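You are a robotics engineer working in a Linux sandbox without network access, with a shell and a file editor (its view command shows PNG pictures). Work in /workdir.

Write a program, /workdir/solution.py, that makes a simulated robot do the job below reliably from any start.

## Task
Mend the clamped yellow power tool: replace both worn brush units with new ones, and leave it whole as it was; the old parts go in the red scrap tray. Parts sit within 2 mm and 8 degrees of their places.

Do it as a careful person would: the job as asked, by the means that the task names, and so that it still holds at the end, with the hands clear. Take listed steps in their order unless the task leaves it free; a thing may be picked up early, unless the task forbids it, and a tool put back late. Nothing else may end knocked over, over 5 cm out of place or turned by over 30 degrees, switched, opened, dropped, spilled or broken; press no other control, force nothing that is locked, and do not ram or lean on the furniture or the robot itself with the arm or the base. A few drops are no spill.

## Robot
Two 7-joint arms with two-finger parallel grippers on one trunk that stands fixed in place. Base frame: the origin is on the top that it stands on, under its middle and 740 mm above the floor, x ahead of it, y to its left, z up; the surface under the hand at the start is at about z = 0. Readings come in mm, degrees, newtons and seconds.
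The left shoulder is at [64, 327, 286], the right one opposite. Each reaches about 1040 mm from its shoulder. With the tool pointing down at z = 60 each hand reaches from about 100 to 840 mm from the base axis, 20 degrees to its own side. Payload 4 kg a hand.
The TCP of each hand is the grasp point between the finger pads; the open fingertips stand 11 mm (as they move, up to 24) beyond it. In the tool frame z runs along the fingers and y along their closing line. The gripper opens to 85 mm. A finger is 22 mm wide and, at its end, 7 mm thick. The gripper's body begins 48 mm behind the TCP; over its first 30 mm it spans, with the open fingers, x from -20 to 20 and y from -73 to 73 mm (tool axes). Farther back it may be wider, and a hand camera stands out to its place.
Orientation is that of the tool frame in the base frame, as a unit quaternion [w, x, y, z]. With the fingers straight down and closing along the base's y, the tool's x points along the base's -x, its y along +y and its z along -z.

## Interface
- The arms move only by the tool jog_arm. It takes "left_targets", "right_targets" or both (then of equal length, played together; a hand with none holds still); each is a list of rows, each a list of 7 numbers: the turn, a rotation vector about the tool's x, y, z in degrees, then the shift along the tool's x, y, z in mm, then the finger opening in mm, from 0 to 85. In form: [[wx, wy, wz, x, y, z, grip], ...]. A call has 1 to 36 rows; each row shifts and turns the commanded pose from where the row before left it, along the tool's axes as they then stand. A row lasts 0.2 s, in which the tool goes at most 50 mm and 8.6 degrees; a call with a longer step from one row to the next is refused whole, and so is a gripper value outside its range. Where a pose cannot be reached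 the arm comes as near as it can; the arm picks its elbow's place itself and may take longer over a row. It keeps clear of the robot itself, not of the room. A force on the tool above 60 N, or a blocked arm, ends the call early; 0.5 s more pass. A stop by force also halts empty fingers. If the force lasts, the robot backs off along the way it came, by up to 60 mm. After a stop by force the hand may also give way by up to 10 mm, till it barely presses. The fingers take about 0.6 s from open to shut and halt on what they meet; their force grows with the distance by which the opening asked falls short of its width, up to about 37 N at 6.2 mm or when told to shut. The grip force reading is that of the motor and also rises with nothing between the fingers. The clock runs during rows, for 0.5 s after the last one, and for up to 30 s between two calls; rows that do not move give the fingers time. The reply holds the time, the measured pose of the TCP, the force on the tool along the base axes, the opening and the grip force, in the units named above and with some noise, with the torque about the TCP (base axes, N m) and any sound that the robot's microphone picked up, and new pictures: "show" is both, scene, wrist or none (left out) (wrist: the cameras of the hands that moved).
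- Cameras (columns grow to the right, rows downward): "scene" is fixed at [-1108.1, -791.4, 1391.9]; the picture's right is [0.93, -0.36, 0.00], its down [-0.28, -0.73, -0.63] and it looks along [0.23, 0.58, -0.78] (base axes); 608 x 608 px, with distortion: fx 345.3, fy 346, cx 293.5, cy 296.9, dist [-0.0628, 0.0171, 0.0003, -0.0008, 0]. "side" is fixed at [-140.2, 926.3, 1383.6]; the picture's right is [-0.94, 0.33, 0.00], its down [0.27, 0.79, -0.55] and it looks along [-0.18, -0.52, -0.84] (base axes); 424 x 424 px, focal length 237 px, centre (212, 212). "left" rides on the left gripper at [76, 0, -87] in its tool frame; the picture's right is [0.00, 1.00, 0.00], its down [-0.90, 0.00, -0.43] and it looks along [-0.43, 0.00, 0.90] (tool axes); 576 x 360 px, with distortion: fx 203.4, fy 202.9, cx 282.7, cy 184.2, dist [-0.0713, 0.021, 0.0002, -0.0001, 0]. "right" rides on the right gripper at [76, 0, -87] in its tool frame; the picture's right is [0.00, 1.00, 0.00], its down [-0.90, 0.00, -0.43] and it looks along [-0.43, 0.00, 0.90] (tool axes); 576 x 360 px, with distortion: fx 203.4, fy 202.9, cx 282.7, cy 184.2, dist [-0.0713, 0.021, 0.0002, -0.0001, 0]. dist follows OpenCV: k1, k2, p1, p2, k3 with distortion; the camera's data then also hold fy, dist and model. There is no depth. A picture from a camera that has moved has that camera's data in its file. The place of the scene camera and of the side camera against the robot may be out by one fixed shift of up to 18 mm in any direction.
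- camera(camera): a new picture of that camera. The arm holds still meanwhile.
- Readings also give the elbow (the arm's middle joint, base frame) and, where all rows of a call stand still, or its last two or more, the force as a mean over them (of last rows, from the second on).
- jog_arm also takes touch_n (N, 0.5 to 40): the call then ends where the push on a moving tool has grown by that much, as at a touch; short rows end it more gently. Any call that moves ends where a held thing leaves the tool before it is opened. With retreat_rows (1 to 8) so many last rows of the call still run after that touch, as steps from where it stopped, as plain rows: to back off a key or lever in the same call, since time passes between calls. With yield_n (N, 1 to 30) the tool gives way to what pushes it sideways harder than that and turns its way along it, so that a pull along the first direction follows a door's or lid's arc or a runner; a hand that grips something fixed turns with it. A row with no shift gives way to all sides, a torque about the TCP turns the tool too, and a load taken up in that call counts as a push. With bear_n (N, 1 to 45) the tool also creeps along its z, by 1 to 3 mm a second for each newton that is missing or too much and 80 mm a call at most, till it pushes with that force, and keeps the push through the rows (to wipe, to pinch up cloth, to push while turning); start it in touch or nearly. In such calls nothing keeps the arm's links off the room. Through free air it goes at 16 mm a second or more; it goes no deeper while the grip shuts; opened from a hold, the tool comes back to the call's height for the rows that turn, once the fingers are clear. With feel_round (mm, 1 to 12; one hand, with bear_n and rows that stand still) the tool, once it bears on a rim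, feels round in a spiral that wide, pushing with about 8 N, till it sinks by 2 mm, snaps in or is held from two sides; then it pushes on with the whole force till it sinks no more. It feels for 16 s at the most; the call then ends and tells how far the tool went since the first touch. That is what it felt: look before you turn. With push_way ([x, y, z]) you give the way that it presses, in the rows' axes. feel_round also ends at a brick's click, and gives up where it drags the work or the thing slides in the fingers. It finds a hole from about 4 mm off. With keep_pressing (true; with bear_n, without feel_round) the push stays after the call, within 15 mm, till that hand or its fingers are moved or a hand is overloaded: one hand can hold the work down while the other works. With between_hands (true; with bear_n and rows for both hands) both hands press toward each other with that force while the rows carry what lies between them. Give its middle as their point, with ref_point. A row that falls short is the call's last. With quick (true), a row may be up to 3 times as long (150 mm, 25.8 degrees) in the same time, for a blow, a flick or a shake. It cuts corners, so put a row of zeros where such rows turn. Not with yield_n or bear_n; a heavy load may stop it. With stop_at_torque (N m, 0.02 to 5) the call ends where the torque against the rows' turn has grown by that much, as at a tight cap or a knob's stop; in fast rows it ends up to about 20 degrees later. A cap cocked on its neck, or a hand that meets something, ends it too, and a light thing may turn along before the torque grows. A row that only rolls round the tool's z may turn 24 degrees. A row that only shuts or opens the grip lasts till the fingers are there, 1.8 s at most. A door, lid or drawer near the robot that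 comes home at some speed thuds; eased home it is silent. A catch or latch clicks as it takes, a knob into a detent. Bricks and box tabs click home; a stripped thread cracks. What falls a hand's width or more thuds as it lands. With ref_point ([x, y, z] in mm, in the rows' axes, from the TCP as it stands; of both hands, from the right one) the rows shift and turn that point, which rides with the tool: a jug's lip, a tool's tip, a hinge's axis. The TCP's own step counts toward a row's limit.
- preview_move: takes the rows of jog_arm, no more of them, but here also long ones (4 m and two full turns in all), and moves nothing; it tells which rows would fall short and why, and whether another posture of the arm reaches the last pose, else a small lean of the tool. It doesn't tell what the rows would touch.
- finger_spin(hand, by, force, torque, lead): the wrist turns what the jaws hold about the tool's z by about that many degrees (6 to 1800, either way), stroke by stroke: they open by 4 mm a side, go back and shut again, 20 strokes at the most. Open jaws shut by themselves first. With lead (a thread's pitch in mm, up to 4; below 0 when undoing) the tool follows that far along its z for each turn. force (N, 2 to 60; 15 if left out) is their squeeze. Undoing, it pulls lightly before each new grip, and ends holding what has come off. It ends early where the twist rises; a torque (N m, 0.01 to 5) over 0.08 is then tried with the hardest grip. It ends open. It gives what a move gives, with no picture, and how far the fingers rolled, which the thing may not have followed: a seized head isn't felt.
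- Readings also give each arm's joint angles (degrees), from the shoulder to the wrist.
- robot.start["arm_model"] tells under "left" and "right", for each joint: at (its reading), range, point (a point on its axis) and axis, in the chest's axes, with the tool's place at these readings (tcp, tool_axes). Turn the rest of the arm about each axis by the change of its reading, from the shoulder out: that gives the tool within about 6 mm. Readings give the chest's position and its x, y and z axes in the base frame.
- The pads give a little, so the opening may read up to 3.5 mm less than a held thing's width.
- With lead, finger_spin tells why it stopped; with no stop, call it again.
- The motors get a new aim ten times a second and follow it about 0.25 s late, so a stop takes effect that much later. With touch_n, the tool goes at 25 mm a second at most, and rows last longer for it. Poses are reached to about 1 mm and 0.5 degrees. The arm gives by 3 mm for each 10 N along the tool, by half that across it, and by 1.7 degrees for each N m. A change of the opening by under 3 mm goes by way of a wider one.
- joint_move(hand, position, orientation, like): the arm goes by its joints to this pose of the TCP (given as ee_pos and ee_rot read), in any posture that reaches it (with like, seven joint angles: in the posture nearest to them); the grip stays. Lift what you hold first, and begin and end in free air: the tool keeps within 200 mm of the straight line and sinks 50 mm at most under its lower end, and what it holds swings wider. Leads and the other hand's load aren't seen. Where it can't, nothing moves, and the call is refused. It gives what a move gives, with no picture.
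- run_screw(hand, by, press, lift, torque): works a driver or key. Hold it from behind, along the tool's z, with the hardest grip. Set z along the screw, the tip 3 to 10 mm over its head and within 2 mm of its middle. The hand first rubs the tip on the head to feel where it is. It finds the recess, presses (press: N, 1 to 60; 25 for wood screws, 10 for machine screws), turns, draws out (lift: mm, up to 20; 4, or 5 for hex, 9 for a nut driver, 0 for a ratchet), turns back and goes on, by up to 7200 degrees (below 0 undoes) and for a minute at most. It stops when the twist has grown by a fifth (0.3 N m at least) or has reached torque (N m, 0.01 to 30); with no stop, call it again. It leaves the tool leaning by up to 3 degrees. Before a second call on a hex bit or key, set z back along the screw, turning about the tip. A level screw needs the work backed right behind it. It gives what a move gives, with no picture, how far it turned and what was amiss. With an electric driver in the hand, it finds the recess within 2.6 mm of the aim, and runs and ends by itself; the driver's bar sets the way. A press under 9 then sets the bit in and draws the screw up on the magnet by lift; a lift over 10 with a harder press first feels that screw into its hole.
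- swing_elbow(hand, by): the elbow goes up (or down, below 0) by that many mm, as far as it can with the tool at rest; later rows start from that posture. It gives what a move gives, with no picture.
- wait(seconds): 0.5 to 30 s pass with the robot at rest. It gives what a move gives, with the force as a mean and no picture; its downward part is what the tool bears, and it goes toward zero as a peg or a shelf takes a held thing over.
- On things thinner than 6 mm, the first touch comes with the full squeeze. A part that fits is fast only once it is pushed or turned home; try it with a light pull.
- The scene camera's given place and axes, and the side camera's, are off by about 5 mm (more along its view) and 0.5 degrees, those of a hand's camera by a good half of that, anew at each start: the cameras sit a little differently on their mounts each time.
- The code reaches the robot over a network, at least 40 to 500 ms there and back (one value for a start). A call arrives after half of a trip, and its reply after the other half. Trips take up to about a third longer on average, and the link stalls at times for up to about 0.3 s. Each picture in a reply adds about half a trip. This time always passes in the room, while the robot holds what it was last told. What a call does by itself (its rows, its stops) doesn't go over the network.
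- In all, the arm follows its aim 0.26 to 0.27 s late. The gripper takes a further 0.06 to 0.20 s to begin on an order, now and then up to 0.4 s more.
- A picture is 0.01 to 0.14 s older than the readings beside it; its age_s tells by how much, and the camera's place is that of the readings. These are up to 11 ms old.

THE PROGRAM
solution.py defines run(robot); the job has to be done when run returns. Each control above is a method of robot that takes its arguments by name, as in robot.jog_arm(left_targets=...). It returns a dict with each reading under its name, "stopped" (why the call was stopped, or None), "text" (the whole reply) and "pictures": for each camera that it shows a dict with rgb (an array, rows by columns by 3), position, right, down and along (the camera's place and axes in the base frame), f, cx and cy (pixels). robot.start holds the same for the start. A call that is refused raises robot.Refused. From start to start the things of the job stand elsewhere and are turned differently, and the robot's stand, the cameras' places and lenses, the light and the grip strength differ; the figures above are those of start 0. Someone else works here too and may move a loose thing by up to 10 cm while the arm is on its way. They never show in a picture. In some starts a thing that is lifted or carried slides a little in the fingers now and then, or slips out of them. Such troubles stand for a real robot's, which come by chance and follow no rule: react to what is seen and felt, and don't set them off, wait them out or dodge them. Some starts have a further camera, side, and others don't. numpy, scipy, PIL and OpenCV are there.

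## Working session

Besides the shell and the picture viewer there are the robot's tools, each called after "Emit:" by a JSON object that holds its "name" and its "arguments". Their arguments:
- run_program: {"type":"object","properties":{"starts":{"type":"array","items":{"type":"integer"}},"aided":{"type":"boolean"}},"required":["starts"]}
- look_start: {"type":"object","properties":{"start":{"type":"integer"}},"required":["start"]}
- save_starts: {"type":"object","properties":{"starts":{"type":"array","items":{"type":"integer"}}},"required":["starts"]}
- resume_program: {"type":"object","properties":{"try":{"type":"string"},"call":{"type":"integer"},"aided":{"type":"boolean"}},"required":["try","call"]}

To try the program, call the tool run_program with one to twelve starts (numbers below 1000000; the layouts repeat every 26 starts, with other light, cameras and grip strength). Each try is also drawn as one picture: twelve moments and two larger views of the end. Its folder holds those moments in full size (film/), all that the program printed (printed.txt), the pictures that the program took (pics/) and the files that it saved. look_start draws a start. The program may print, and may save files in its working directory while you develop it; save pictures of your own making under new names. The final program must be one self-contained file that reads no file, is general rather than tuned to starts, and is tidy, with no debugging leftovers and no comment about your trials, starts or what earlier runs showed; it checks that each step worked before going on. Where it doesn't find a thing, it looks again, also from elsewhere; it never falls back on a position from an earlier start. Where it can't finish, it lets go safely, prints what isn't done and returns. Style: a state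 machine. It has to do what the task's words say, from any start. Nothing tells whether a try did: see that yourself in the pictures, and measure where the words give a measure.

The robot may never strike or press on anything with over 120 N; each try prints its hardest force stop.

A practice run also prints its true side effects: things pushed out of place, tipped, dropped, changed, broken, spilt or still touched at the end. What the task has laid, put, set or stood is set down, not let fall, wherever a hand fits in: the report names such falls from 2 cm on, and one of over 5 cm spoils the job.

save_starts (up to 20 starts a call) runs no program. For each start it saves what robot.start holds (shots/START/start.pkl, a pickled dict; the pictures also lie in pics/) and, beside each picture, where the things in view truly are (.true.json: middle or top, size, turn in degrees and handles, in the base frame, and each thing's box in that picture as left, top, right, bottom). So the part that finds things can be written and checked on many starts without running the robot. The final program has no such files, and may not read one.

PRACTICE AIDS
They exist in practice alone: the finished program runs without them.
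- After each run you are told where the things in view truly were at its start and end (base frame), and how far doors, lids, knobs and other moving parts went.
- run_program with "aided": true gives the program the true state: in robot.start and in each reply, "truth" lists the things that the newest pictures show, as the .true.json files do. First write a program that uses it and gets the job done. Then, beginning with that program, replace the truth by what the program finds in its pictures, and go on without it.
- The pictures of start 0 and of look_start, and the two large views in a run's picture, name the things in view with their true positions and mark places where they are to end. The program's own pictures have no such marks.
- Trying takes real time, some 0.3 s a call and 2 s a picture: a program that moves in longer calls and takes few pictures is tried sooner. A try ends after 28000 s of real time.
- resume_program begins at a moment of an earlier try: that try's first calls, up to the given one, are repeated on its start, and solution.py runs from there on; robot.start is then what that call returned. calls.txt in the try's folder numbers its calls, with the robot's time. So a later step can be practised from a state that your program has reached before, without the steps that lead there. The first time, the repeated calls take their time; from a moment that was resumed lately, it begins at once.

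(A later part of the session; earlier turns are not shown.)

```bash
cd /workdir; cat src/e_job.py; cat dev/build.sh; ls dev runs | head -120
```

```text
# ---------------------------------------------------------------- the job

# Poses of the tool, in the cover's frame, that show the grinder from many sides.
SIGHTS = [pose((5, -40, 90), turn(0, 0, 90) @ ON_TOP),
          pose((50, -40, 80), turn(0, 20, 0) @ turn(0, 0, 90) @ ON_TOP),
          pose((-35, 0, 90), ON_TOP),
          pose((-50, 0, 70), turn(0, -15, 0) @ ON_TOP),
          pose((0, 0, 41), ON_TOP)]
OVER_TAIL = pose((-35, 0, 68), ON_TOP)
PARKING = vec(310, -320, 0)     # things are set aside on bare bench near here, in front of the right shoulder
MOST_STEPS, MOST_TROUBLES = 90, 12


class Job(Skills):
    """The state machine. Each state is a method; next_state picks the one that the job's status calls for."""

    def __init__(self, robot):
        super().__init__(robot)
        self.failures = (Trouble, robot.Refused)
        self.overview = None                # views of the bench from high above
        self.calibrated = False
        self.shut = None                    # the shut cover's pose as it looks from the hand that grips it
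        self.cover = 'shut'                 # shut, astray, parked or on
        self.pockets = ['worn', 'worn']     # worn, empty, loose, jammed or new
        self.scrapped, self.lost = 0, 0     # worn units seen in the tray, and those not found again
        self.soot = 0                       # the area that the former fill
        self.checks = []                    # states that are due as soon as the hand is empty
        self.regrip = False                 # what is held has to be set down and taken anew
        self.stuck = False                  # the arm has found no way on from where it is

    def run(self):
        troubles = 0
        for _ in range(MOST_STEPS):
            state = self.next_state()
            if state is None or troubles > MOST_TROUBLES:
                break
            try:
                state()
            except self.failures as trouble:
                print(f'{state.__name__}: {trouble}')
                troubles += 1
                self.stuck = isinstance(trouble, OutOfReach)
                if isinstance(trouble, Slipped):
                    self.note_slip(trouble.kind)
        self.leave()
        self.report()

    def next_state(self):
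        load, mended = self.arm.load, self.pockets == ['new', 'new']
        if self.stuck:
            return self.retreat
        if not self.calibrated:
            return self.find_grinder if self.home is None else self.survey
        if load is COVER:
            return self.close_cover if mended and not self.regrip else self.set_aside
        if load is NEW:
            return self.set_aside if self.regrip else self.seat_unit
        if load is WORN:
            return self.scrap_unit
        if not mended and self.cover != 'parked':
            return self.open_cover if self.cover == 'shut' else self.fetch_cover
        if 'loose' in self.pockets:
            return self.press_unit
        if self.checks:
            return self.checks[0]
        if self.scrapped + self.lost + self.pockets.count('worn') < 2:
            return self.gather_unit
        if 'worn' in self.pockets or 'jammed' in self.pockets:
            return self.pull_unit
        if not mended:
            return self.fetch_unit
        return {'parked': self.fetch_cover, 'astray': self.fetch_cover, 'on': self.press_cover}.get(self.cover)

    def note_slip(self, kind):
        below = apply(self.arm.pose @ self.arm.held, kind.middle) * (1, 1, 0)
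        self.places[kind].insert(0, below)
        if kind is COVER:
            self.cover = 'astray'
            on_grinder = below + (0, 0, TAIL_LEVEL)
            if GRINDER.distance(apply(inv(self.home), on_grinder)) < 10:
                self.places[COVER].insert(0, on_grinder)
        elif kind is NEW:
            self.checks = [self.check_pockets]

    # ------------------------------------------------------------ states

    def retreat(self):
        """Goes back to where the hand last looked from, and each further time to an earlier such place."""
        while self.stuck and self.trail:
            T = self.trail.pop()
            if max(gap(T, self.arm.aim)) > 10 and self.fits(T):
                with contextlib.suppress(OutOfReach):
                    self.go([T])
                    self.stuck = False
        self.stuck = False

    def find_grinder(self):
        for views in filter(None, map(self.views_from, HIGH_LOOKOUTS)):
            for _, rough in scan(views[0], COVER, UPRIGHT, TAIL_LEVEL, 0.42)[:4]:
                for _, T in match(views[0], COVER, UPRIGHT, COVER.spot(rough), 15, 0.42, yaw_step=5)[:1]:
                    T, explained = refine(views, COVER, T, (4, 4, 0, 0, 0, 5))
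                    if explained > 0.85:
                        self.home, self.bench, self.overview = T, Bench(views, T), views
                        return
        raise NotFound('the grinder is not to be seen')

    def survey(self):
        """Looks at the grinder from many sides, which calibrates the camera and shows the spares and the tray."""
        near, back = self.views_from(self.home @ sight for sight in SIGHTS), self.views_from(BACK_LOOKOUT)
        mount, support = calibrate(self.overview + near + back, self.arm.mount)
        home, explained = refine(near + back, COVER, self.home, (4, 4, 3, 0, 0, 3))
        if support < 100 or explained < 0.85:
            self.home = None
            raise Trouble('the views of the grinder do not agree')
        self.arm.mount, self.home, self.calibrated = mount, home, True
        for kind in NEW, TRAY:
            self.places[kind] = self.suggested(self.overview[:1] + back, kind, UPRIGHT)

    def open_cover(self):
        arm, grip = self.arm, cover_grips(self.home)[0]
        self.go([self.home @ grip.tool], 30, opening=85)
        self.reach_for(COVER, self.home, grip, 30)
        self.seize(COVER, self.home, grip)
        self.shut = self.cover_in_hand()
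        self.cover, self.checks = 'astray', [self.check_pockets]
        arm.move(raised(arm.aim, 14), pace=3)
        arm.move(raised(arm.aim, 20), pace=8)

    def cover_in_hand(self):
        arm = self.arm
        T, explained = refine([arm.look()], COVER, arm.pose @ arm.held, (3, 1, 3, 3, 3, 2))
        if explained < 0.7 or np.greater(gap(T, arm.pose @ arm.held), (12, 10)).any():
            self.regrip = True
            raise Trouble('the cover sits badly in the fingers')
        arm.held = inv(arm.pose) @ T
        return T

    def set_aside(self):
        """Stands what is held on bare bench; a unit that can't be stood from this grip is laid down."""
        arm, kind = self.arm, self.arm.load
        spots, room = Bench.SPOTS[::8, ::8].reshape(-1, 3), self.bench.room[::8, ::8].ravel()
        for taken in self.places[COVER][:self.cover == 'parked'] + self.places[NEW] + self.misses:
            room = np.minimum(room, norm((spots - taken)[:, :2], axis=1) - 30)
        merit = np.minimum(room, 90) - 0.1 * norm(spots - PARKING, axis=1)
        goals = []
        for stance, spot in itertools.product(UPRIGHT if kind is COVER else ANY_SIDE, spots[np.argsort(-merit)[:4]]):
            tools = [kind.resting(self.home[:3, :3] @ turn(0, 0, yaw) @ stance, spot) @ inv(arm.held)
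                     for yaw in (0, 90, 180, 270)]
            goals += sorted((T for T in tools if slant(T) < 52 and self.fits(T)), key=lambda T: gap(T, arm.aim)[1])
        self.places[kind].insert(0, self.set_down(goals))
        if kind is COVER:
            self.cover = 'parked'

    def check_pockets(self):
        view = self.look_from([self.home @ OVER_TAIL])
        for index, pocket in enumerate(POCKETS):
            seen = content(view, self.home, pocket)
            if seen != 'new':
                self.pockets[index] = seen
            elif self.pockets[index] not in ('new', 'jammed'):
                self.pockets[index] = 'loose'
        self.checks.pop(0)

    def pull_unit(self):
        index = next(index for index, state in enumerate(self.pockets) if state in ('worn', 'jammed'))
        kind, pocket = WORN if self.pockets[index] == 'worn' else NEW, self.home @ POCKETS[index]
        grips = sorted(pocket_grips(), key=lambda grip: gap(pocket @ grip.tool, pose(R=DOWN))[1])
        grip = grips[self.go([pocket @ grip.tool for grip in grips], 20, opening=30)]
        self.checks = [self.check_pockets]
        self.reach_for(kind, pocket, grip, 20)
        self.seize(kind, pocket, grip)
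        self.pockets[index], self.regrip = 'empty', True
        if kind is WORN:
            self.checks.insert(0, self.check_tray)
        self.arm.move(raised(self.arm.aim, 15), pace=3)

    def scrap_unit(self):
        arm = self.arm
        view, (tray, *_) = self.locate(TRAY, UPRIGHT)
        taken = soot(view, tray)
        spots = [TRAY.spot(tray) + (shift, 0, TRAY_FLOOR) for shift in (17, -17)]
        spot = min(spots, key=lambda spot: (self.missed(spot, 20), (norm(taken - spot, axis=1) < 20).sum() // 50))
        goals = []
        for T in leanings(pose(spot, DOWN), (0, 14, 26, 34)):
            middle, lowest = apply(T @ arm.held, WORN.middle), apply(T, arm.outline())[:, 2].min()
            goals.append(pose(spot - (*middle[:2], lowest)) @ T)
        self.places[WORN] = [self.set_down(list(filter(self.fits, goals)))]

    def check_tray(self):
        view, (tray, *_) = self.locate(TRAY, UPRIGHT)
        area = len(soot(view, tray))
        if area > self.soot + 100:
            self.scrapped, self.soot = self.scrapped + 1, area
        self.checks.pop(0)

    def gather_unit(self):
        """Picks up a worn unit that is neither in its pocket nor in the tray."""
        try:
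            self.take(WORN, ANY_SIDE, scrap_grips, opening=36, hover=20)
        except NotFound:
            self.lost += 1
            raise
        self.checks = [self.check_tray]

    def fetch_unit(self):
        self.take(NEW, ANY_SIDE, unit_grips, opening=32, hover=20)
        self.regrip = gap(self.arm.held, UNIT_GRIP)[1] > 1

    def seat_unit(self):
        arm, index = self.arm, self.pockets.index('empty')
        pocket = self.home @ POCKETS[index]
        self.go([pocket @ inv(arm.held)], 32)
        seen = inv(arm.pose) @ fit([arm.look()], NEW, arm.pose @ arm.held, (0, 0, 3, 6, 0, 0), margin=-1.5)[0]
        askew = gap(seen, arm.held)[1] > 2.5
        arm.held = seen if askew else pose(seen[:3, 3], arm.held[:3, :3])
        goal = pocket @ inv(arm.held)
        arm.move(raised(goal, 15), pace=5)
        if arm.touch(raised(goal, -3), 6, pace=2) > 7:
            arm.back_off(1.5)
            arm.feel_round()
        if arm.pose[2, 3] > goal[2, 3] + 4:
            self.regrip = True
            arm.back_off(15, pace=4)
            raise Trouble('the new unit did not go into its pocket')
        arm.touch(raised(arm.aim, -5), 10, pace=1)
        arm.set_fingers(28)
        self.pockets[index] = 'loose'
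        arm.back_off(15)

    def press_unit(self):
        """Presses a unit home, and tells by its height whether it is."""
        index = self.pockets.index('loose')
        goals = [raised(self.home @ POCKETS[index] @ grip.tool, FINGERTIP - UNIT_GRIP[2, 3]) for grip in pocket_grips()]
        proud = self.press(sorted(goals, key=lambda T: gap(T, self.arm.aim)[1]), 12)
        self.pockets[index] = 'jammed' if proud > 1.8 else 'new' if proud > -2.5 else 'empty'
        self.checks = [self.check_pockets]
        if self.pockets[index] != 'new':
            raise Trouble(f'the new unit is {proud:+.1f} mm off its seat')

    def fetch_cover(self):
        self.take(COVER, UPRIGHT, cover_grips, opening=85, hover=45)
        self.cover, self.regrip = 'astray', False

    def close_cover(self):
        """Lowers the cover along the housing's edge and pushes it till it snaps."""
        def tool(back, up):
            return self.shut @ pose((-back, 0, up)) @ inv(arm.held)

        arm = self.arm
        self.go([tool(5, 0)], 40)
        self.cover_in_hand()
        arm.move(tool(1, 26), pace=5)
        if arm.touch(tool(0, 8), 5, pace=3) > 3 or arm.touch(tool(0, -8), 15, pace=1.5) > 11:
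            self.regrip = True
            arm.move(tool(0, 35), pace=4)
            raise Trouble('the cover did not go down on its rim')
        arm.set_fingers(74)
        self.cover, self.places[COVER] = 'on', [COVER.spot(self.home)]
        arm.back_off(35)

    def press_cover(self):
        """Presses the cover home, and tells by its height and by sight whether it is."""
        proud = self.press([self.home @ pose((0, 0, FINGERTIP - COVER_CROWN), ON_TOP)], 15)
        seen, explained = refine([self.look_from([self.home @ OVER_TAIL])], COVER, self.home, (3, 3, 0, 0, 0, 3))
        if abs(proud) > 1.5 or explained < 0.8 or max(gap(seen, self.home)) > 1.5:
            self.cover = 'astray'
            raise Trouble('the cover is not flush')
        self.cover = 'shut'

    # ------------------------------------------------------------ the end

    def leave(self):
        """Sets down whatever is still held and takes the hand clear."""
        arm = self.arm
        if arm.load:
            with contextlib.suppress(*self.failures):
                self.set_aside()
        with contextlib.suppress(*self.failures):
            if arm.load:
                arm.touch(raised(arm.aim, -arm.aim[2, 3]), 3)
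                arm.set_fingers(min(arm.width + 16, 85))
                arm.back_off(30)
            self.go(HIGH_LOOKOUTS[0])
            arm.set_fingers(85)

    def report(self):
        undone = [what for what, left in (
            (f'{2 - self.scrapped} worn unit(s) not in the scrap tray', self.scrapped < 2),
            (f"{2 - self.pockets.count('new')} new unit(s) not seated", self.pockets != ['new', 'new']),
            ('the cover is not shut', self.cover != 'shut')) if left]
        print('Not done: ' + '; '.join(undone) if undone else
              'Done: both brush units are new, the worn ones are in the scrap tray and the cover is shut.')


def run(robot):
    Job(robot).run()
#!/bin/bash
cd /workdir
cat src/a_base.py src/b_vision.py src/c_arm.py src/d_skills.py src/e_job.py > solution.py
for f in "$@"; do cat dev/$f.py >> solution.py; done
python3 -m pyflakes solution.py 2>/dev/null; python3 -m py_compile solution.py && wc -l solution.py
dev:
an1.py
ba.py
build.sh
c1.py
c10.py
c11.py
c12.py
c13.py
c14.py
c15.py
c16.py
c17.py
c2.py
c3.py
c4.py
c5.py
c6.py
c7.py
c8.py
c9.py
data.py
drop.py
e1.py
e10.py
e11.py
e12.py
e2.py
e3.py
e4.py
e5.py
e6.py
e7.py
e8.py
e9.py
ed.py
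ev.py
ev2.py
geo.py
kin.py
lib.py
mkdrop.py
mont.py
mot.py
o1.py
p1.py
quiet.py
trace.py
v0.py
v1.py
v2.py
v3.py

runs:
002_start1
004_start16
005_start16
006_start16
007_start16
008_start16
009_start16
010_start16
011_start16
012_start16
013_start16
014_start16
015_start0
016_start1
016_start10
016_start11
016_start12
016_start2
016_start3
016_start4
016_start5
016_start6
016_start7
016_start8
016_start9
017_start13
017_start14
017_start15
017_start16
017_start17
017_start18
017_start19
017_start20
017_start21
017_start22
017_start23
017_start24
018_start21
019_start1
020_start1
021_start3
022_start16
022_start21
022_start3
022_start6
023_start0
023_start10
023_start11
023_start14
023_start2
023_start20
023_start21
023_start4
023_start5
023_start7
023_start8
023_start9
024_start1
024_start12
024_start13
024_start15
024_start17
024_start18
024_start19
024_start22
024_start23
```

```bash
cd /workdir; cat dev/trace.py; cat dev/drop.py; cat dev/mkdrop.py; cat dev/ev2.py; cat /tmp/t6.py; cat dev/ed.py; dev/build.sh
```

```text
# ================================================================ development trace (not part of the program)
import pickle as _pickle, time as _time, traceback as _tb
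np.set_printoptions(suppress=True, linewidth=250, precision=2)
_F = open('log.txt', 'w'); _LOG = []; _S = dict(state='', truth=[], t=0, n=0)
def _p(*a): print(*a, file=_F, flush=True)
def _d(T): return f'{T[:3,3].round(1)} yaw {np.degrees(np.arctan2(T[1,0],T[0,0])):.1f} z{T[:3,2].round(2)}'
class _Proxy:
    def __init__(s, robot): s.r = robot; s.start = robot.start; s.Refused = robot.Refused; s.job = None; s.no = 0
    def preview_move(s, **k):
        rep = s.r.preview_move(**k); _S['n'] += 1
        if 'every row is in reach' not in rep['text']: s.no += 1; s.why = rep['text'][:160].replace('\n', ' ')
        return rep
    def jog_arm(s, **k):
        if s.no: _p('      previews refused', s.no, s.why); s.no = 0
        k = _meddle(s, k)
        rep = s.r.jog_arm(**k); _S['n'] += 1; _S['t'] = rep['time']
        T = pose(rep['right_ee_pos'], Rotation.from_quat(np.roll(rep['right_ee_rot'], -1)).as_matrix())
        heard = ' '.join(l for l in rep['text'].split('\n') if l.startswith('heard'))
        _p(f"   #{_S['n']} t{rep['time']:.0f} n{len(k['right_targets'])}", {a: b for a, b in k.items() if a != 'right_targets'} or '', _d(T), 'f', rep['right_force'], 'open', rep['right_opening'], rep['right_grasp_force'], (rep['stopped'] or '')[:40], heard)
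        return rep
    def camera(s, **k):
        rep = s.r.camera(**k); _S['n'] += 1; a = s.job.arm
        _LOG.append(dict(tag=_S['state'], pic=rep['pictures']['right'], p=a.pose[:3, 3], R=a.pose[:3, :3], mount=a.mount, held=a.held, truth=rep.get('truth', [])))
        _p('   look', len(_LOG) - 1, *[f"| {t['name'][:4]} {t.get('centre')} y{t.get('yaw')} t{t.get('tilt')}" for t in rep.get('truth', []) if 'brush' in t['name'] or 'cover' in t['name'] or 'red scrap' in t['name']])
        return rep
def _meddle(proxy, k): return k
def _spy(name, show):
    f = globals()[name]
    def g(*a, **k):
        r = f(*a, **k); line = show(r, *a)
        if line: _p('      ' + name, line)
        return r
    globals()[name] = g
_spy('fit', lambda r, views, shape, T, *a: f'{len(views)}v {_d(r[0])} q {r[1]:.2f} moved {(inv(T) @ r[0])[:3,3].round(1)}')
_spy('calibrate', lambda r, *a: f'{r[1]}')
_spy('content', lambda r, *a: r)
_spy('soot', lambda r, *a: f'{len(r)}')
_spy('match', lambda r, view, kind, st, spot, reach, *a: reach in (14, 60) and f'{kind.name} ' + ' | '.join(f'{l:.2f} {_d(T)}' for l, T in r[:4]) or '')
_spy('scan', lambda r, view, kind, *a: f'{kind.name} ' + ' | '.join(f'{l:.2f} {T[:2,3].round()}' for l, T in r[:6]))
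def run(robot):
    proxy = _Proxy(robot); job = proxy.job = Job(proxy); t0 = _time.time()
    nxt, prs = job.next_state, job.press
    def next_state():
        st = nxt(); _S['state'] = st.__name__ if st else 'end'
        _p(f"== {_S['state']} cover={job.cover} {job.pockets} scrapped={job.scrapped} real {_time.time() - t0:.0f}", ' '.join(k.name[:4] + str(np.round(v)[:, :2].astype(int).tolist()).replace(' ', '') for k, v in job.places.items() if v))
        return st
    def press(*a):
        r = prs(*a); _p(f'      proud {r:.2f}'); return r
    job.next_state, job.press = next_state, press
    _setup(job)
    try: job.run()
    except Exception: _p(_tb.format_exc()); print(_tb.format_exc()[-600:])
    finally: _pickle.dump(_LOG, open('log.pkl', 'wb'))
def _setup(job): pass


_DROPS = [([427.6, 458.7, 371.3, 375.6, -20.3, 319.1], [('seat_unit', 'y<110')]), ([498.7, 422.9, 334.1, 375.6, 20.2, 331.4], [('seat_unit', 'y<60')]), ([380.7, 258.2, 366.3, 370.4, -65.4, 396.5], [('seat_unit', 'y<30 and z<125')]), ([499.4, 334.9, 290.1, 453.1, -78.2, 333.7], [('fetch_unit', 'z>55'), ('seat_unit', 'z>125')]), ([468.5, 464.3, 299.5, 375.3, -22.7, 289.5], [('scrap_unit', 'y<-30')]), ([414.0, 352.5, 320.1, 457.4, -48.5, 376.0], [('scrap_unit', 'y<-110')]), ([469.6, 482.9, 366.9, 375.9, -7.5, 377.8], [('scrap_unit', 'z>135')]), ([401.0, 367.1, 334.4, 375.3, 26.6, 267.5], [('set_aside', 'y<-50')]), ([470.7, 504.4, 317.4, 375.4, 21.8, 267.7], [('set_aside', 'y<-160')]), ([414.3, 470.9, 297.4, 375.0, -28.9, 343.0], [('open_cover', 'z>100')]), ([372.1, 270.8, 393.0, 367.4, -80.4, 340.3], [('close_cover', 'y>-30')]), ([422.0, 463.7, 379.7, 375.2, 31.2, 316.1], [('scrap_unit', 'y<-175'), ('close_cover', 'y>-200')])]
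def _setup(job):
    st = job.arm.robot.start; key = vec(*st['left_ee_pos'], *st['right_ee_pos'])
    best = min(_DROPS, key=lambda d: norm(key - d[0]))
    _S['job'] = job; _S['drops'] = list(best[1]) if norm(key - best[0]) < 3 else []; _p('drops', _S['drops'])
def _meddle(proxy, k):
    arm = _S['job'].arm; rows = k['right_targets']
    if arm.load and _S['drops'] and _S['drops'][0][0] == _S['state']:
        test = _S['drops'][0][1]; T = arm.aim
        for i, r in enumerate(rows):
            T = T @ pose(r[3:6], turn(*r[:3])); x, y, z = T[:3, 3]
            if eval(test):
                _S['drops'].pop(0); _p('   DROP at', T[:3, 3].round()); g = rows[0][6]
                wide = min(85, arm.width + 9); z6 = [0] * 6
                more = [r[:6] + [wide] for r in rows[i:i + 1]]
                return dict(right_targets=(rows[:i] + more + [z6 + [wide]] * 3 + [z6 + [g]] * 5)[:36])
    return k
"""usage: mkdrop.py "{start: [(state, test), ...]}" -> dev/drop.py"""
import sys, pickle
D = eval(sys.argv[1]); tab = []
for s, d in D.items():
    st = pickle.load(open(f'/workdir/shots/{s}/start.pkl', 'rb'))
    tab.append((list(map(float, st['left_ee_pos'])) + list(map(float, st['right_ee_pos'])), d))
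open('/workdir/dev/drop.py', 'w').write(f'''

_DROPS = {tab!r}
def _setup(job):
    st = job.arm.robot.start; key = vec(*st['left_ee_pos'], *st['right_ee_pos'])
    best = min(_DROPS, key=lambda d: norm(key - d[0]))
    _S['job'] = job; _S['drops'] = list(best[1]) if norm(key - best[0]) < 3 else []; _p('drops', _S['drops'])
def _meddle(proxy, k):
    arm = _S['job'].arm; rows = k['right_targets']
    if arm.load and _S['drops'] and _S['drops'][0][0] == _S['state']:
        test = _S['drops'][0][1]; T = arm.aim
        for i, r in enumerate(rows):
            T = T @ pose(r[3:6], turn(*r[:3])); x, y, z = T[:3, 3]
            if eval(test):
                _S['drops'].pop(0); _p('   DROP at', T[:3, 3].round()); g = rows[0][6]
                wide = min(85, arm.width + 9); z6 = [0] * 6
                more = [r[:6] + [wide] for r in rows[i:i + 1]]
                return dict(right_targets=(rows[:i] + more + [z6 + [wide]] * 3 + [z6 + [g]] * 5)[:36])
    return k
''')
import sys,time,os,pickle; sys.path.insert(0,'/workdir/dev')
from data import log,tagged,sheet
exec(''.join(open(f'/workdir/src/{n}.py').read() for n in ('a_base','b_vision','c_arm','d_skills','e_job')))
np.set_printoptions(suppress=True,linewidth=220,precision=2)
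def yaw(T): return np.degrees(np.arctan2(T[1,0],T[0,0]))
def hand(e): return pose(e['p'],e['R'])
M=pickle.load(open('/workdir/tmp/mounts.pkl','rb'))
def view(s,e): return View(e['pic'],hand(e),M[s])
def outline(v,shape,T,half=40,scale=5,at=None):
    c=v.project(apply(T,shape.corners).mean(0) if at is None else at)
    A=np.array([[scale,0,(half-c[0])*scale],[0,scale,(half-c[1])*scale]])
    im=cv2.warpAffine(v.rgb,A,(2*half*scale,2*half*scale),flags=cv2.INTER_CUBIC)
    for _,qs in shape.faces(apply(inv(T),v.eye)):
        for q in qs:
            uv=v.project(apply(T,q))@A[:,:2].T+A[:,2]
            cv2.polylines(im,[(uv*16).astype(np.int32)],True,(0,255,0),1,cv2.LINE_AA,4)
    return im
def truth(e,name): return [t for t in e['truth'] if name in t['name']]
exec(open('/workdir/dev/ev2.py').read())
C=pickle.load(open('/workdir/tmp/unitcases.pkl','rb'))
out={}
for d,i,k,ly,c,yw,e in C:
    v=View(e['pic'],hand(e),e['mount']); kind=NEW if k=='new' else WORN
    h=match(v,kind,ANY_SIDE,c*(1,1,0),14,0.2)
    ok=bool(h) and norm(apply(h[0][1],kind.middle)[:2]-c[:2])<7 and (abs(h[0][1][2,2])<.5)==ly
    out.setdefault((k,ly),[]).append(h[0][0]*(1 if ok else -1) if h else 0)
for k,x in out.items(): print('  ',k,len(x),np.round(np.percentile(x,(0,10,50)),2) if not k[1] else np.round(x,2))
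for s in (1,12,17,19,25,3):
    L=log(f'runs/024_start{s}'); mount=L[-1]['mount']
    ref=[e for e in L if e['tag'] in('find_grinder','survey')]; used=set()
    for i,e in enumerate(L[len(ref):]):
        for j,r in enumerate(ref):
            if max(gap(hand(e),hand(r)))<3 and j not in used and e['p'][2]>200:
                used.add(j); a,b=View(r['pic'],hand(r),mount),View(e['pic'],hand(e),mount)
                print(s,j,[(t['name'][:4],t['centre']) for t in e['truth'] if t.get('tilt',0)>30 and 'plug' not in t['name']])
                for kind,st in ((NEW,ANY_SIDE),(WORN,ANY_SIDE),(COVER,UPRIGHT)):
                    print('    ',kind.name[:4],*[f"{sp[:2].round()}:{(match(b,kind,st,sp,15,0.2,30) or [(0,)])[0][0]:.2f}" for sp in changes(a,b,kind)])
def edit(path, *pairs):
    p='/workdir/'+path; s=open(p).read()
    for a,b in zip(pairs[::2],pairs[1::2]):
        assert s.count(a)==1,(s.count(a),a)
        s=s.replace(a,b)
    open(p,'w').write(s)
def between(path, a, b, new):
    p='/workdir/'+path; s=open(p).read()
    assert s.count(a)==1,(s.count(a),a)
    i=s.index(a); j=s.index(b,i+1)
    open(p,'w').write(s[:i]+new+s[j:])
1131 solution.py
```

Emit:
{"name": "run_program", "arguments": {"starts": [130,157,184,211]}}

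```text
start 130: the program ran to its end; ended at 386 s after 234 calls; force stops 0; side effects: none; picture: runs/025_start130/film.png
truly, at the start (base frame, mm): tail cover middle [151.0, 5.0, 68.0], turned -90.0 degrees; scrap tray top [31.0, -210.0, 4.0], turned -93.0 degrees; grinder leaflet middle [421.0, 223.0, 133.0], turned -103.0 degrees; loose mains plug middle [427.0, -160.0, 12.0], turned -90.0 degrees; black mains lead middle [377.0, -194.0, 8.0]
truly, at the end (base frame, mm): tail cover middle [151.0, 5.0, 68.0], turned -90.0 degrees; worn brush unit middle [52.0, -214.0, 17.0], turned -92.0 degrees; worn brush unit middle [23.0, -215.0, 17.0], turned 88.0 degrees; scrap tray top [31.0, -210.0, 4.0], turned -93.0 degrees; grinder leaflet middle [421.0, 223.0, 133.0], turned -103.0 degrees; spares tray middle [29.0, 146.0, 4.0], turned -76.0 degrees; black mains lead middle [377.0, -194.0, 8.0]; loose mains plug middle [427.0, -160.0, 12.0], turned -90.0 degrees; red scrap tray middle [31.0, -210.0, 11.0], turned -93.0 degrees
Done: both brush units are new, the worn ones are in the scrap tray and the cover is shut.

start 157: the program ran to its end; ended at 438 s after 236 calls; force stops 0; side effects: none; picture: runs/025_start157/film.png
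truly, at the start (base frame, mm): tail cover middle [151.0, 5.0, 68.0], turned -90.0 degrees; scrap tray top [31.0, -210.0, 4.0], turned -93.0 degrees; grinder leaflet middle [439.0, 181.0, 133.0], turned -102.0 degrees; loose mains plug middle [427.0, -160.0, 12.0], turned -90.0 degrees; black mains lead middle [377.0, -194.0, 8.0]; stator middle [208.0, 645.0, 33.0], turned -90.0 degrees
truly, at the end (base frame, mm): tail cover middle [151.0, 5.0, 68.0], turned -90.0 degrees; worn brush unit middle [56.0, -213.0, 17.0], turned -80.0 degrees; worn brush unit middle [33.0, -214.0, 11.0], turned 86.0 degrees; scrap tray top [31.0, -210.0, 4.0], turned -93.0 degrees; grinder leaflet middle [439.0, 181.0, 133.0], turned -102.0 degrees; black mains lead middle [377.0, -194.0, 8.0]; loose mains plug middle [427.0, -160.0, 12.0], turned -90.0 degrees; spares tray middle [22.0, 187.0, 4.0], turned -74.0 degrees; stator middle [208.0, 645.0, 33.0], turned -90.0 degrees; red scrap tray middle [31.0, -210.0, 11.0], turned -93.0 degrees
Done: both brush units are new, the worn ones are in the scrap tray and the cover is shut.

start 184: the program ran to its end; ended at 373 s after 238 calls; force stops 0; side effects: none; picture: runs/025_start184/film.png
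truly, at the start (base frame, mm): tail cover middle [151.0, 5.0, 68.0], turned -90.0 degrees; scrap tray top [31.0, -210.0, 4.0], turned -93.0 degrees; grinder leaflet middle [343.0, 188.0, 133.0], turned -87.0 degrees; loose mains plug middle [427.0, -160.0, 12.0], turned -90.0 degrees; black mains lead middle [377.0, -194.0, 8.0]; stator middle [208.0, 645.0, 33.0], turned -90.0 degrees
truly, at the end (base frame, mm): tail cover middle [151.0, 5.0, 68.0], turned -90.0 degrees; worn brush unit middle [50.0, -213.0, 17.0], turned -92.0 degrees; worn brush unit middle [20.0, -220.0, 17.0], turned 93.0 degrees; scrap tray top [31.0, -210.0, 4.0], turned -93.0 degrees; grinder leaflet middle [343.0, 188.0, 133.0], turned -87.0 degrees; black mains lead middle [377.0, -194.0, 8.0]; loose mains plug middle [427.0, -160.0, 12.0], turned -90.0 degrees; spares tray middle [3.0, 206.0, 4.0], turned -80.0 degrees; red scrap tray middle [31.0, -210.0, 11.0], turned -93.0 degrees; stator middle [208.0, 645.0, 33.0], turned -90.0 degrees
Done: both brush units are new, the worn ones are in the scrap tray and the cover is shut.

start 211: the program ran to its end; ended at 463 s after 263 calls; force stops 0; side effects: none; picture: runs/025_start211/film.png
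truly, at the start (base frame, mm): tail cover middle [151.0, 5.0, 68.0], turned -90.0 degrees; scrap tray top [31.0, -210.0, 4.0], turned -93.0 degrees; grinder leaflet middle [472.0, 106.0, 133.0], turned -97.0 degrees; loose mains plug middle [428.0, -160.0, 12.0], turned -90.0 degrees; black mains lead middle [377.0, -194.0, 8.0]
truly, at the end (base frame, mm): tail cover middle [151.0, 5.0, 68.0], turned -90.0 degrees; worn brush unit middle [52.0, -214.0, 17.0], turned -93.0 degrees; worn brush unit middle [22.0, -214.0, 17.0], turned 92.0 degrees; scrap tray top [31.0, -210.0, 4.0], turned -93.0 degrees; grinder leaflet middle [472.0, 106.0, 133.0], turned -97.0 degrees; black mains lead middle [377.0, -194.0, 8.0]; loose mains plug middle [428.0, -160.0, 12.0], turned -90.0 degrees; spares tray middle [23.0, 178.0, 4.0], turned -85.0 degrees; red scrap tray middle [31.0, -210.0, 11.0], turned -93.0 degrees
close_cover: the tail cover has left the fingers
Done: both brush units are new, the worn ones are in the scrap tray and the cover is shut.
```

View /workdir/runs/025_start211/film.png

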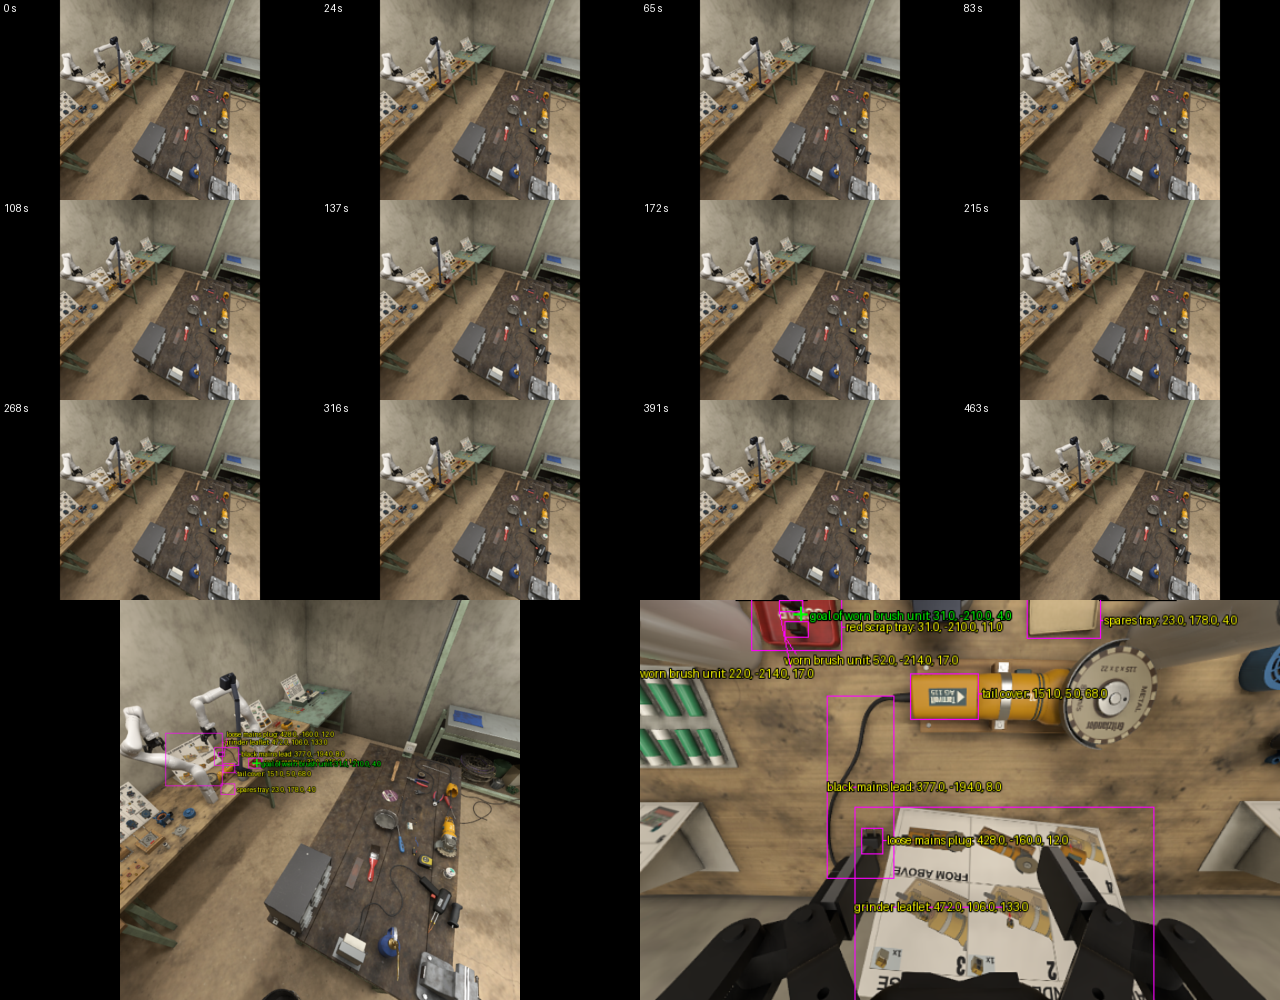

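```bash
cd /workdir; cp solution.py tmp/solution_025.py; ls runs/025_start211 runs/025_start211/pics | head -80; tail -75 runs/025_start211/calls.txt | cut -c1-200
```

```text
runs/025_start211:
calls.txt
film
film.png
pics
printed.txt
solution.py

runs/025_start211/pics:
000_left.json
000_left.png
000_right.json
000_right.png
000_scene.json
000_scene.png
000_side.json
000_side.png
004_right.json
004_right.png
008_right.json
008_right.png
013_right.json
013_right.png
018_right.json
018_right.png
023_right.json
023_right.png
027_right.json
027_right.png
033_right.json
033_right.png
038_right.json
038_right.png
042_right.json
042_right.png
053_right.json
053_right.png
070_right.json
070_right.png
089_right.json
089_right.png
101_right.json
101_right.png
106_right.json
106_right.png
123_right.json
123_right.png
135_right.json
135_right.png
139_right.json
139_right.png
146_right.json
146_right.png
152_right.json
152_right.png
156_right.json
156_right.png
166_right.json
166_right.png
183_right.json
183_right.png
188_right.json
188_right.png
194_right.json
194_right.png
197_right.json
197_right.png
209_right.json
209_right.png
227_right.json
227_right.png
232_right.json
232_right.png
240_right.json
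240_right.png
243_right.json
243_right.png
254_right.json
254_right.png
257_right.json
189 333.3 s preview_move
190 335.2 s jog_arm
191 339.2 s jog_arm
192 339.4 s camera
193 339.8 s preview_move
194 344.0 s jog_arm
195 345.8 s jog_arm
196 348.3 s jog_arm
197 348.6 s camera
198 349.0 s preview_move
199 349.2 s preview_move
200 350.8 s jog_arm
201 352.7 s jog_arm
202 358.9 s jog_arm
203 361.6 s jog_arm
204 361.8 s camera
205 363.2 s jog_arm
206 366.6 s jog_arm
207 366.8 s camera
208 368.8 s jog_arm
209 370.0 s jog_arm
210 371.8 s jog_arm
211 372.1 s preview_move
212 374.3 s jog_arm
213 376.3 s jog_arm
214 376.6 s preview_move
215 381.7 s jog_arm
216 384.1 s jog_arm
217 384.3 s camera
218 385.0 s preview_move
219 387.4 s jog_arm
220 387.6 s camera
221 388.6 s preview_move
222 391.2 s jog_arm
223 393.4 s jog_arm
224 395.9 s jog_arm
225 396.1 s camera
226 396.5 s preview_move
227 396.8 s preview_move
228 398.3 s jog_arm
229 400.1 s jog_arm
230 406.3 s jog_arm
231 409.2 s jog_arm
232 409.4 s camera
233 410.8 s jog_arm
234 414.1 s jog_arm
235 414.3 s camera
236 416.3 s jog_arm
237 417.5 s jog_arm
238 419.2 s jog_arm
239 419.5 s preview_move
240 421.7 s jog_arm
241 425.7 s jog_arm
242 427.1 s jog_arm
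243 427.3 s camera
244 429.1 s jog_arm
245 431.2 s jog_arm
246 434.3 s jog_arm
247 435.8 s jog_arm
248 437.8 s jog_arm
249 438.0 s preview_move
250 439.6 s jog_arm
251 441.6 s jog_arm
252 443.2 s jog_arm
253 444.7 s jog_arm
254 447.5 s jog_arm
255 449.1 s jog_arm
256 449.3 s preview_move
257 451.3 s jog_arm
258 453.2 s jog_arm
259 453.5 s camera
260 453.9 s preview_move
261 456.7 s jog_arm
262 460.7 s jog_arm
263 462.6 s jog_arm
```

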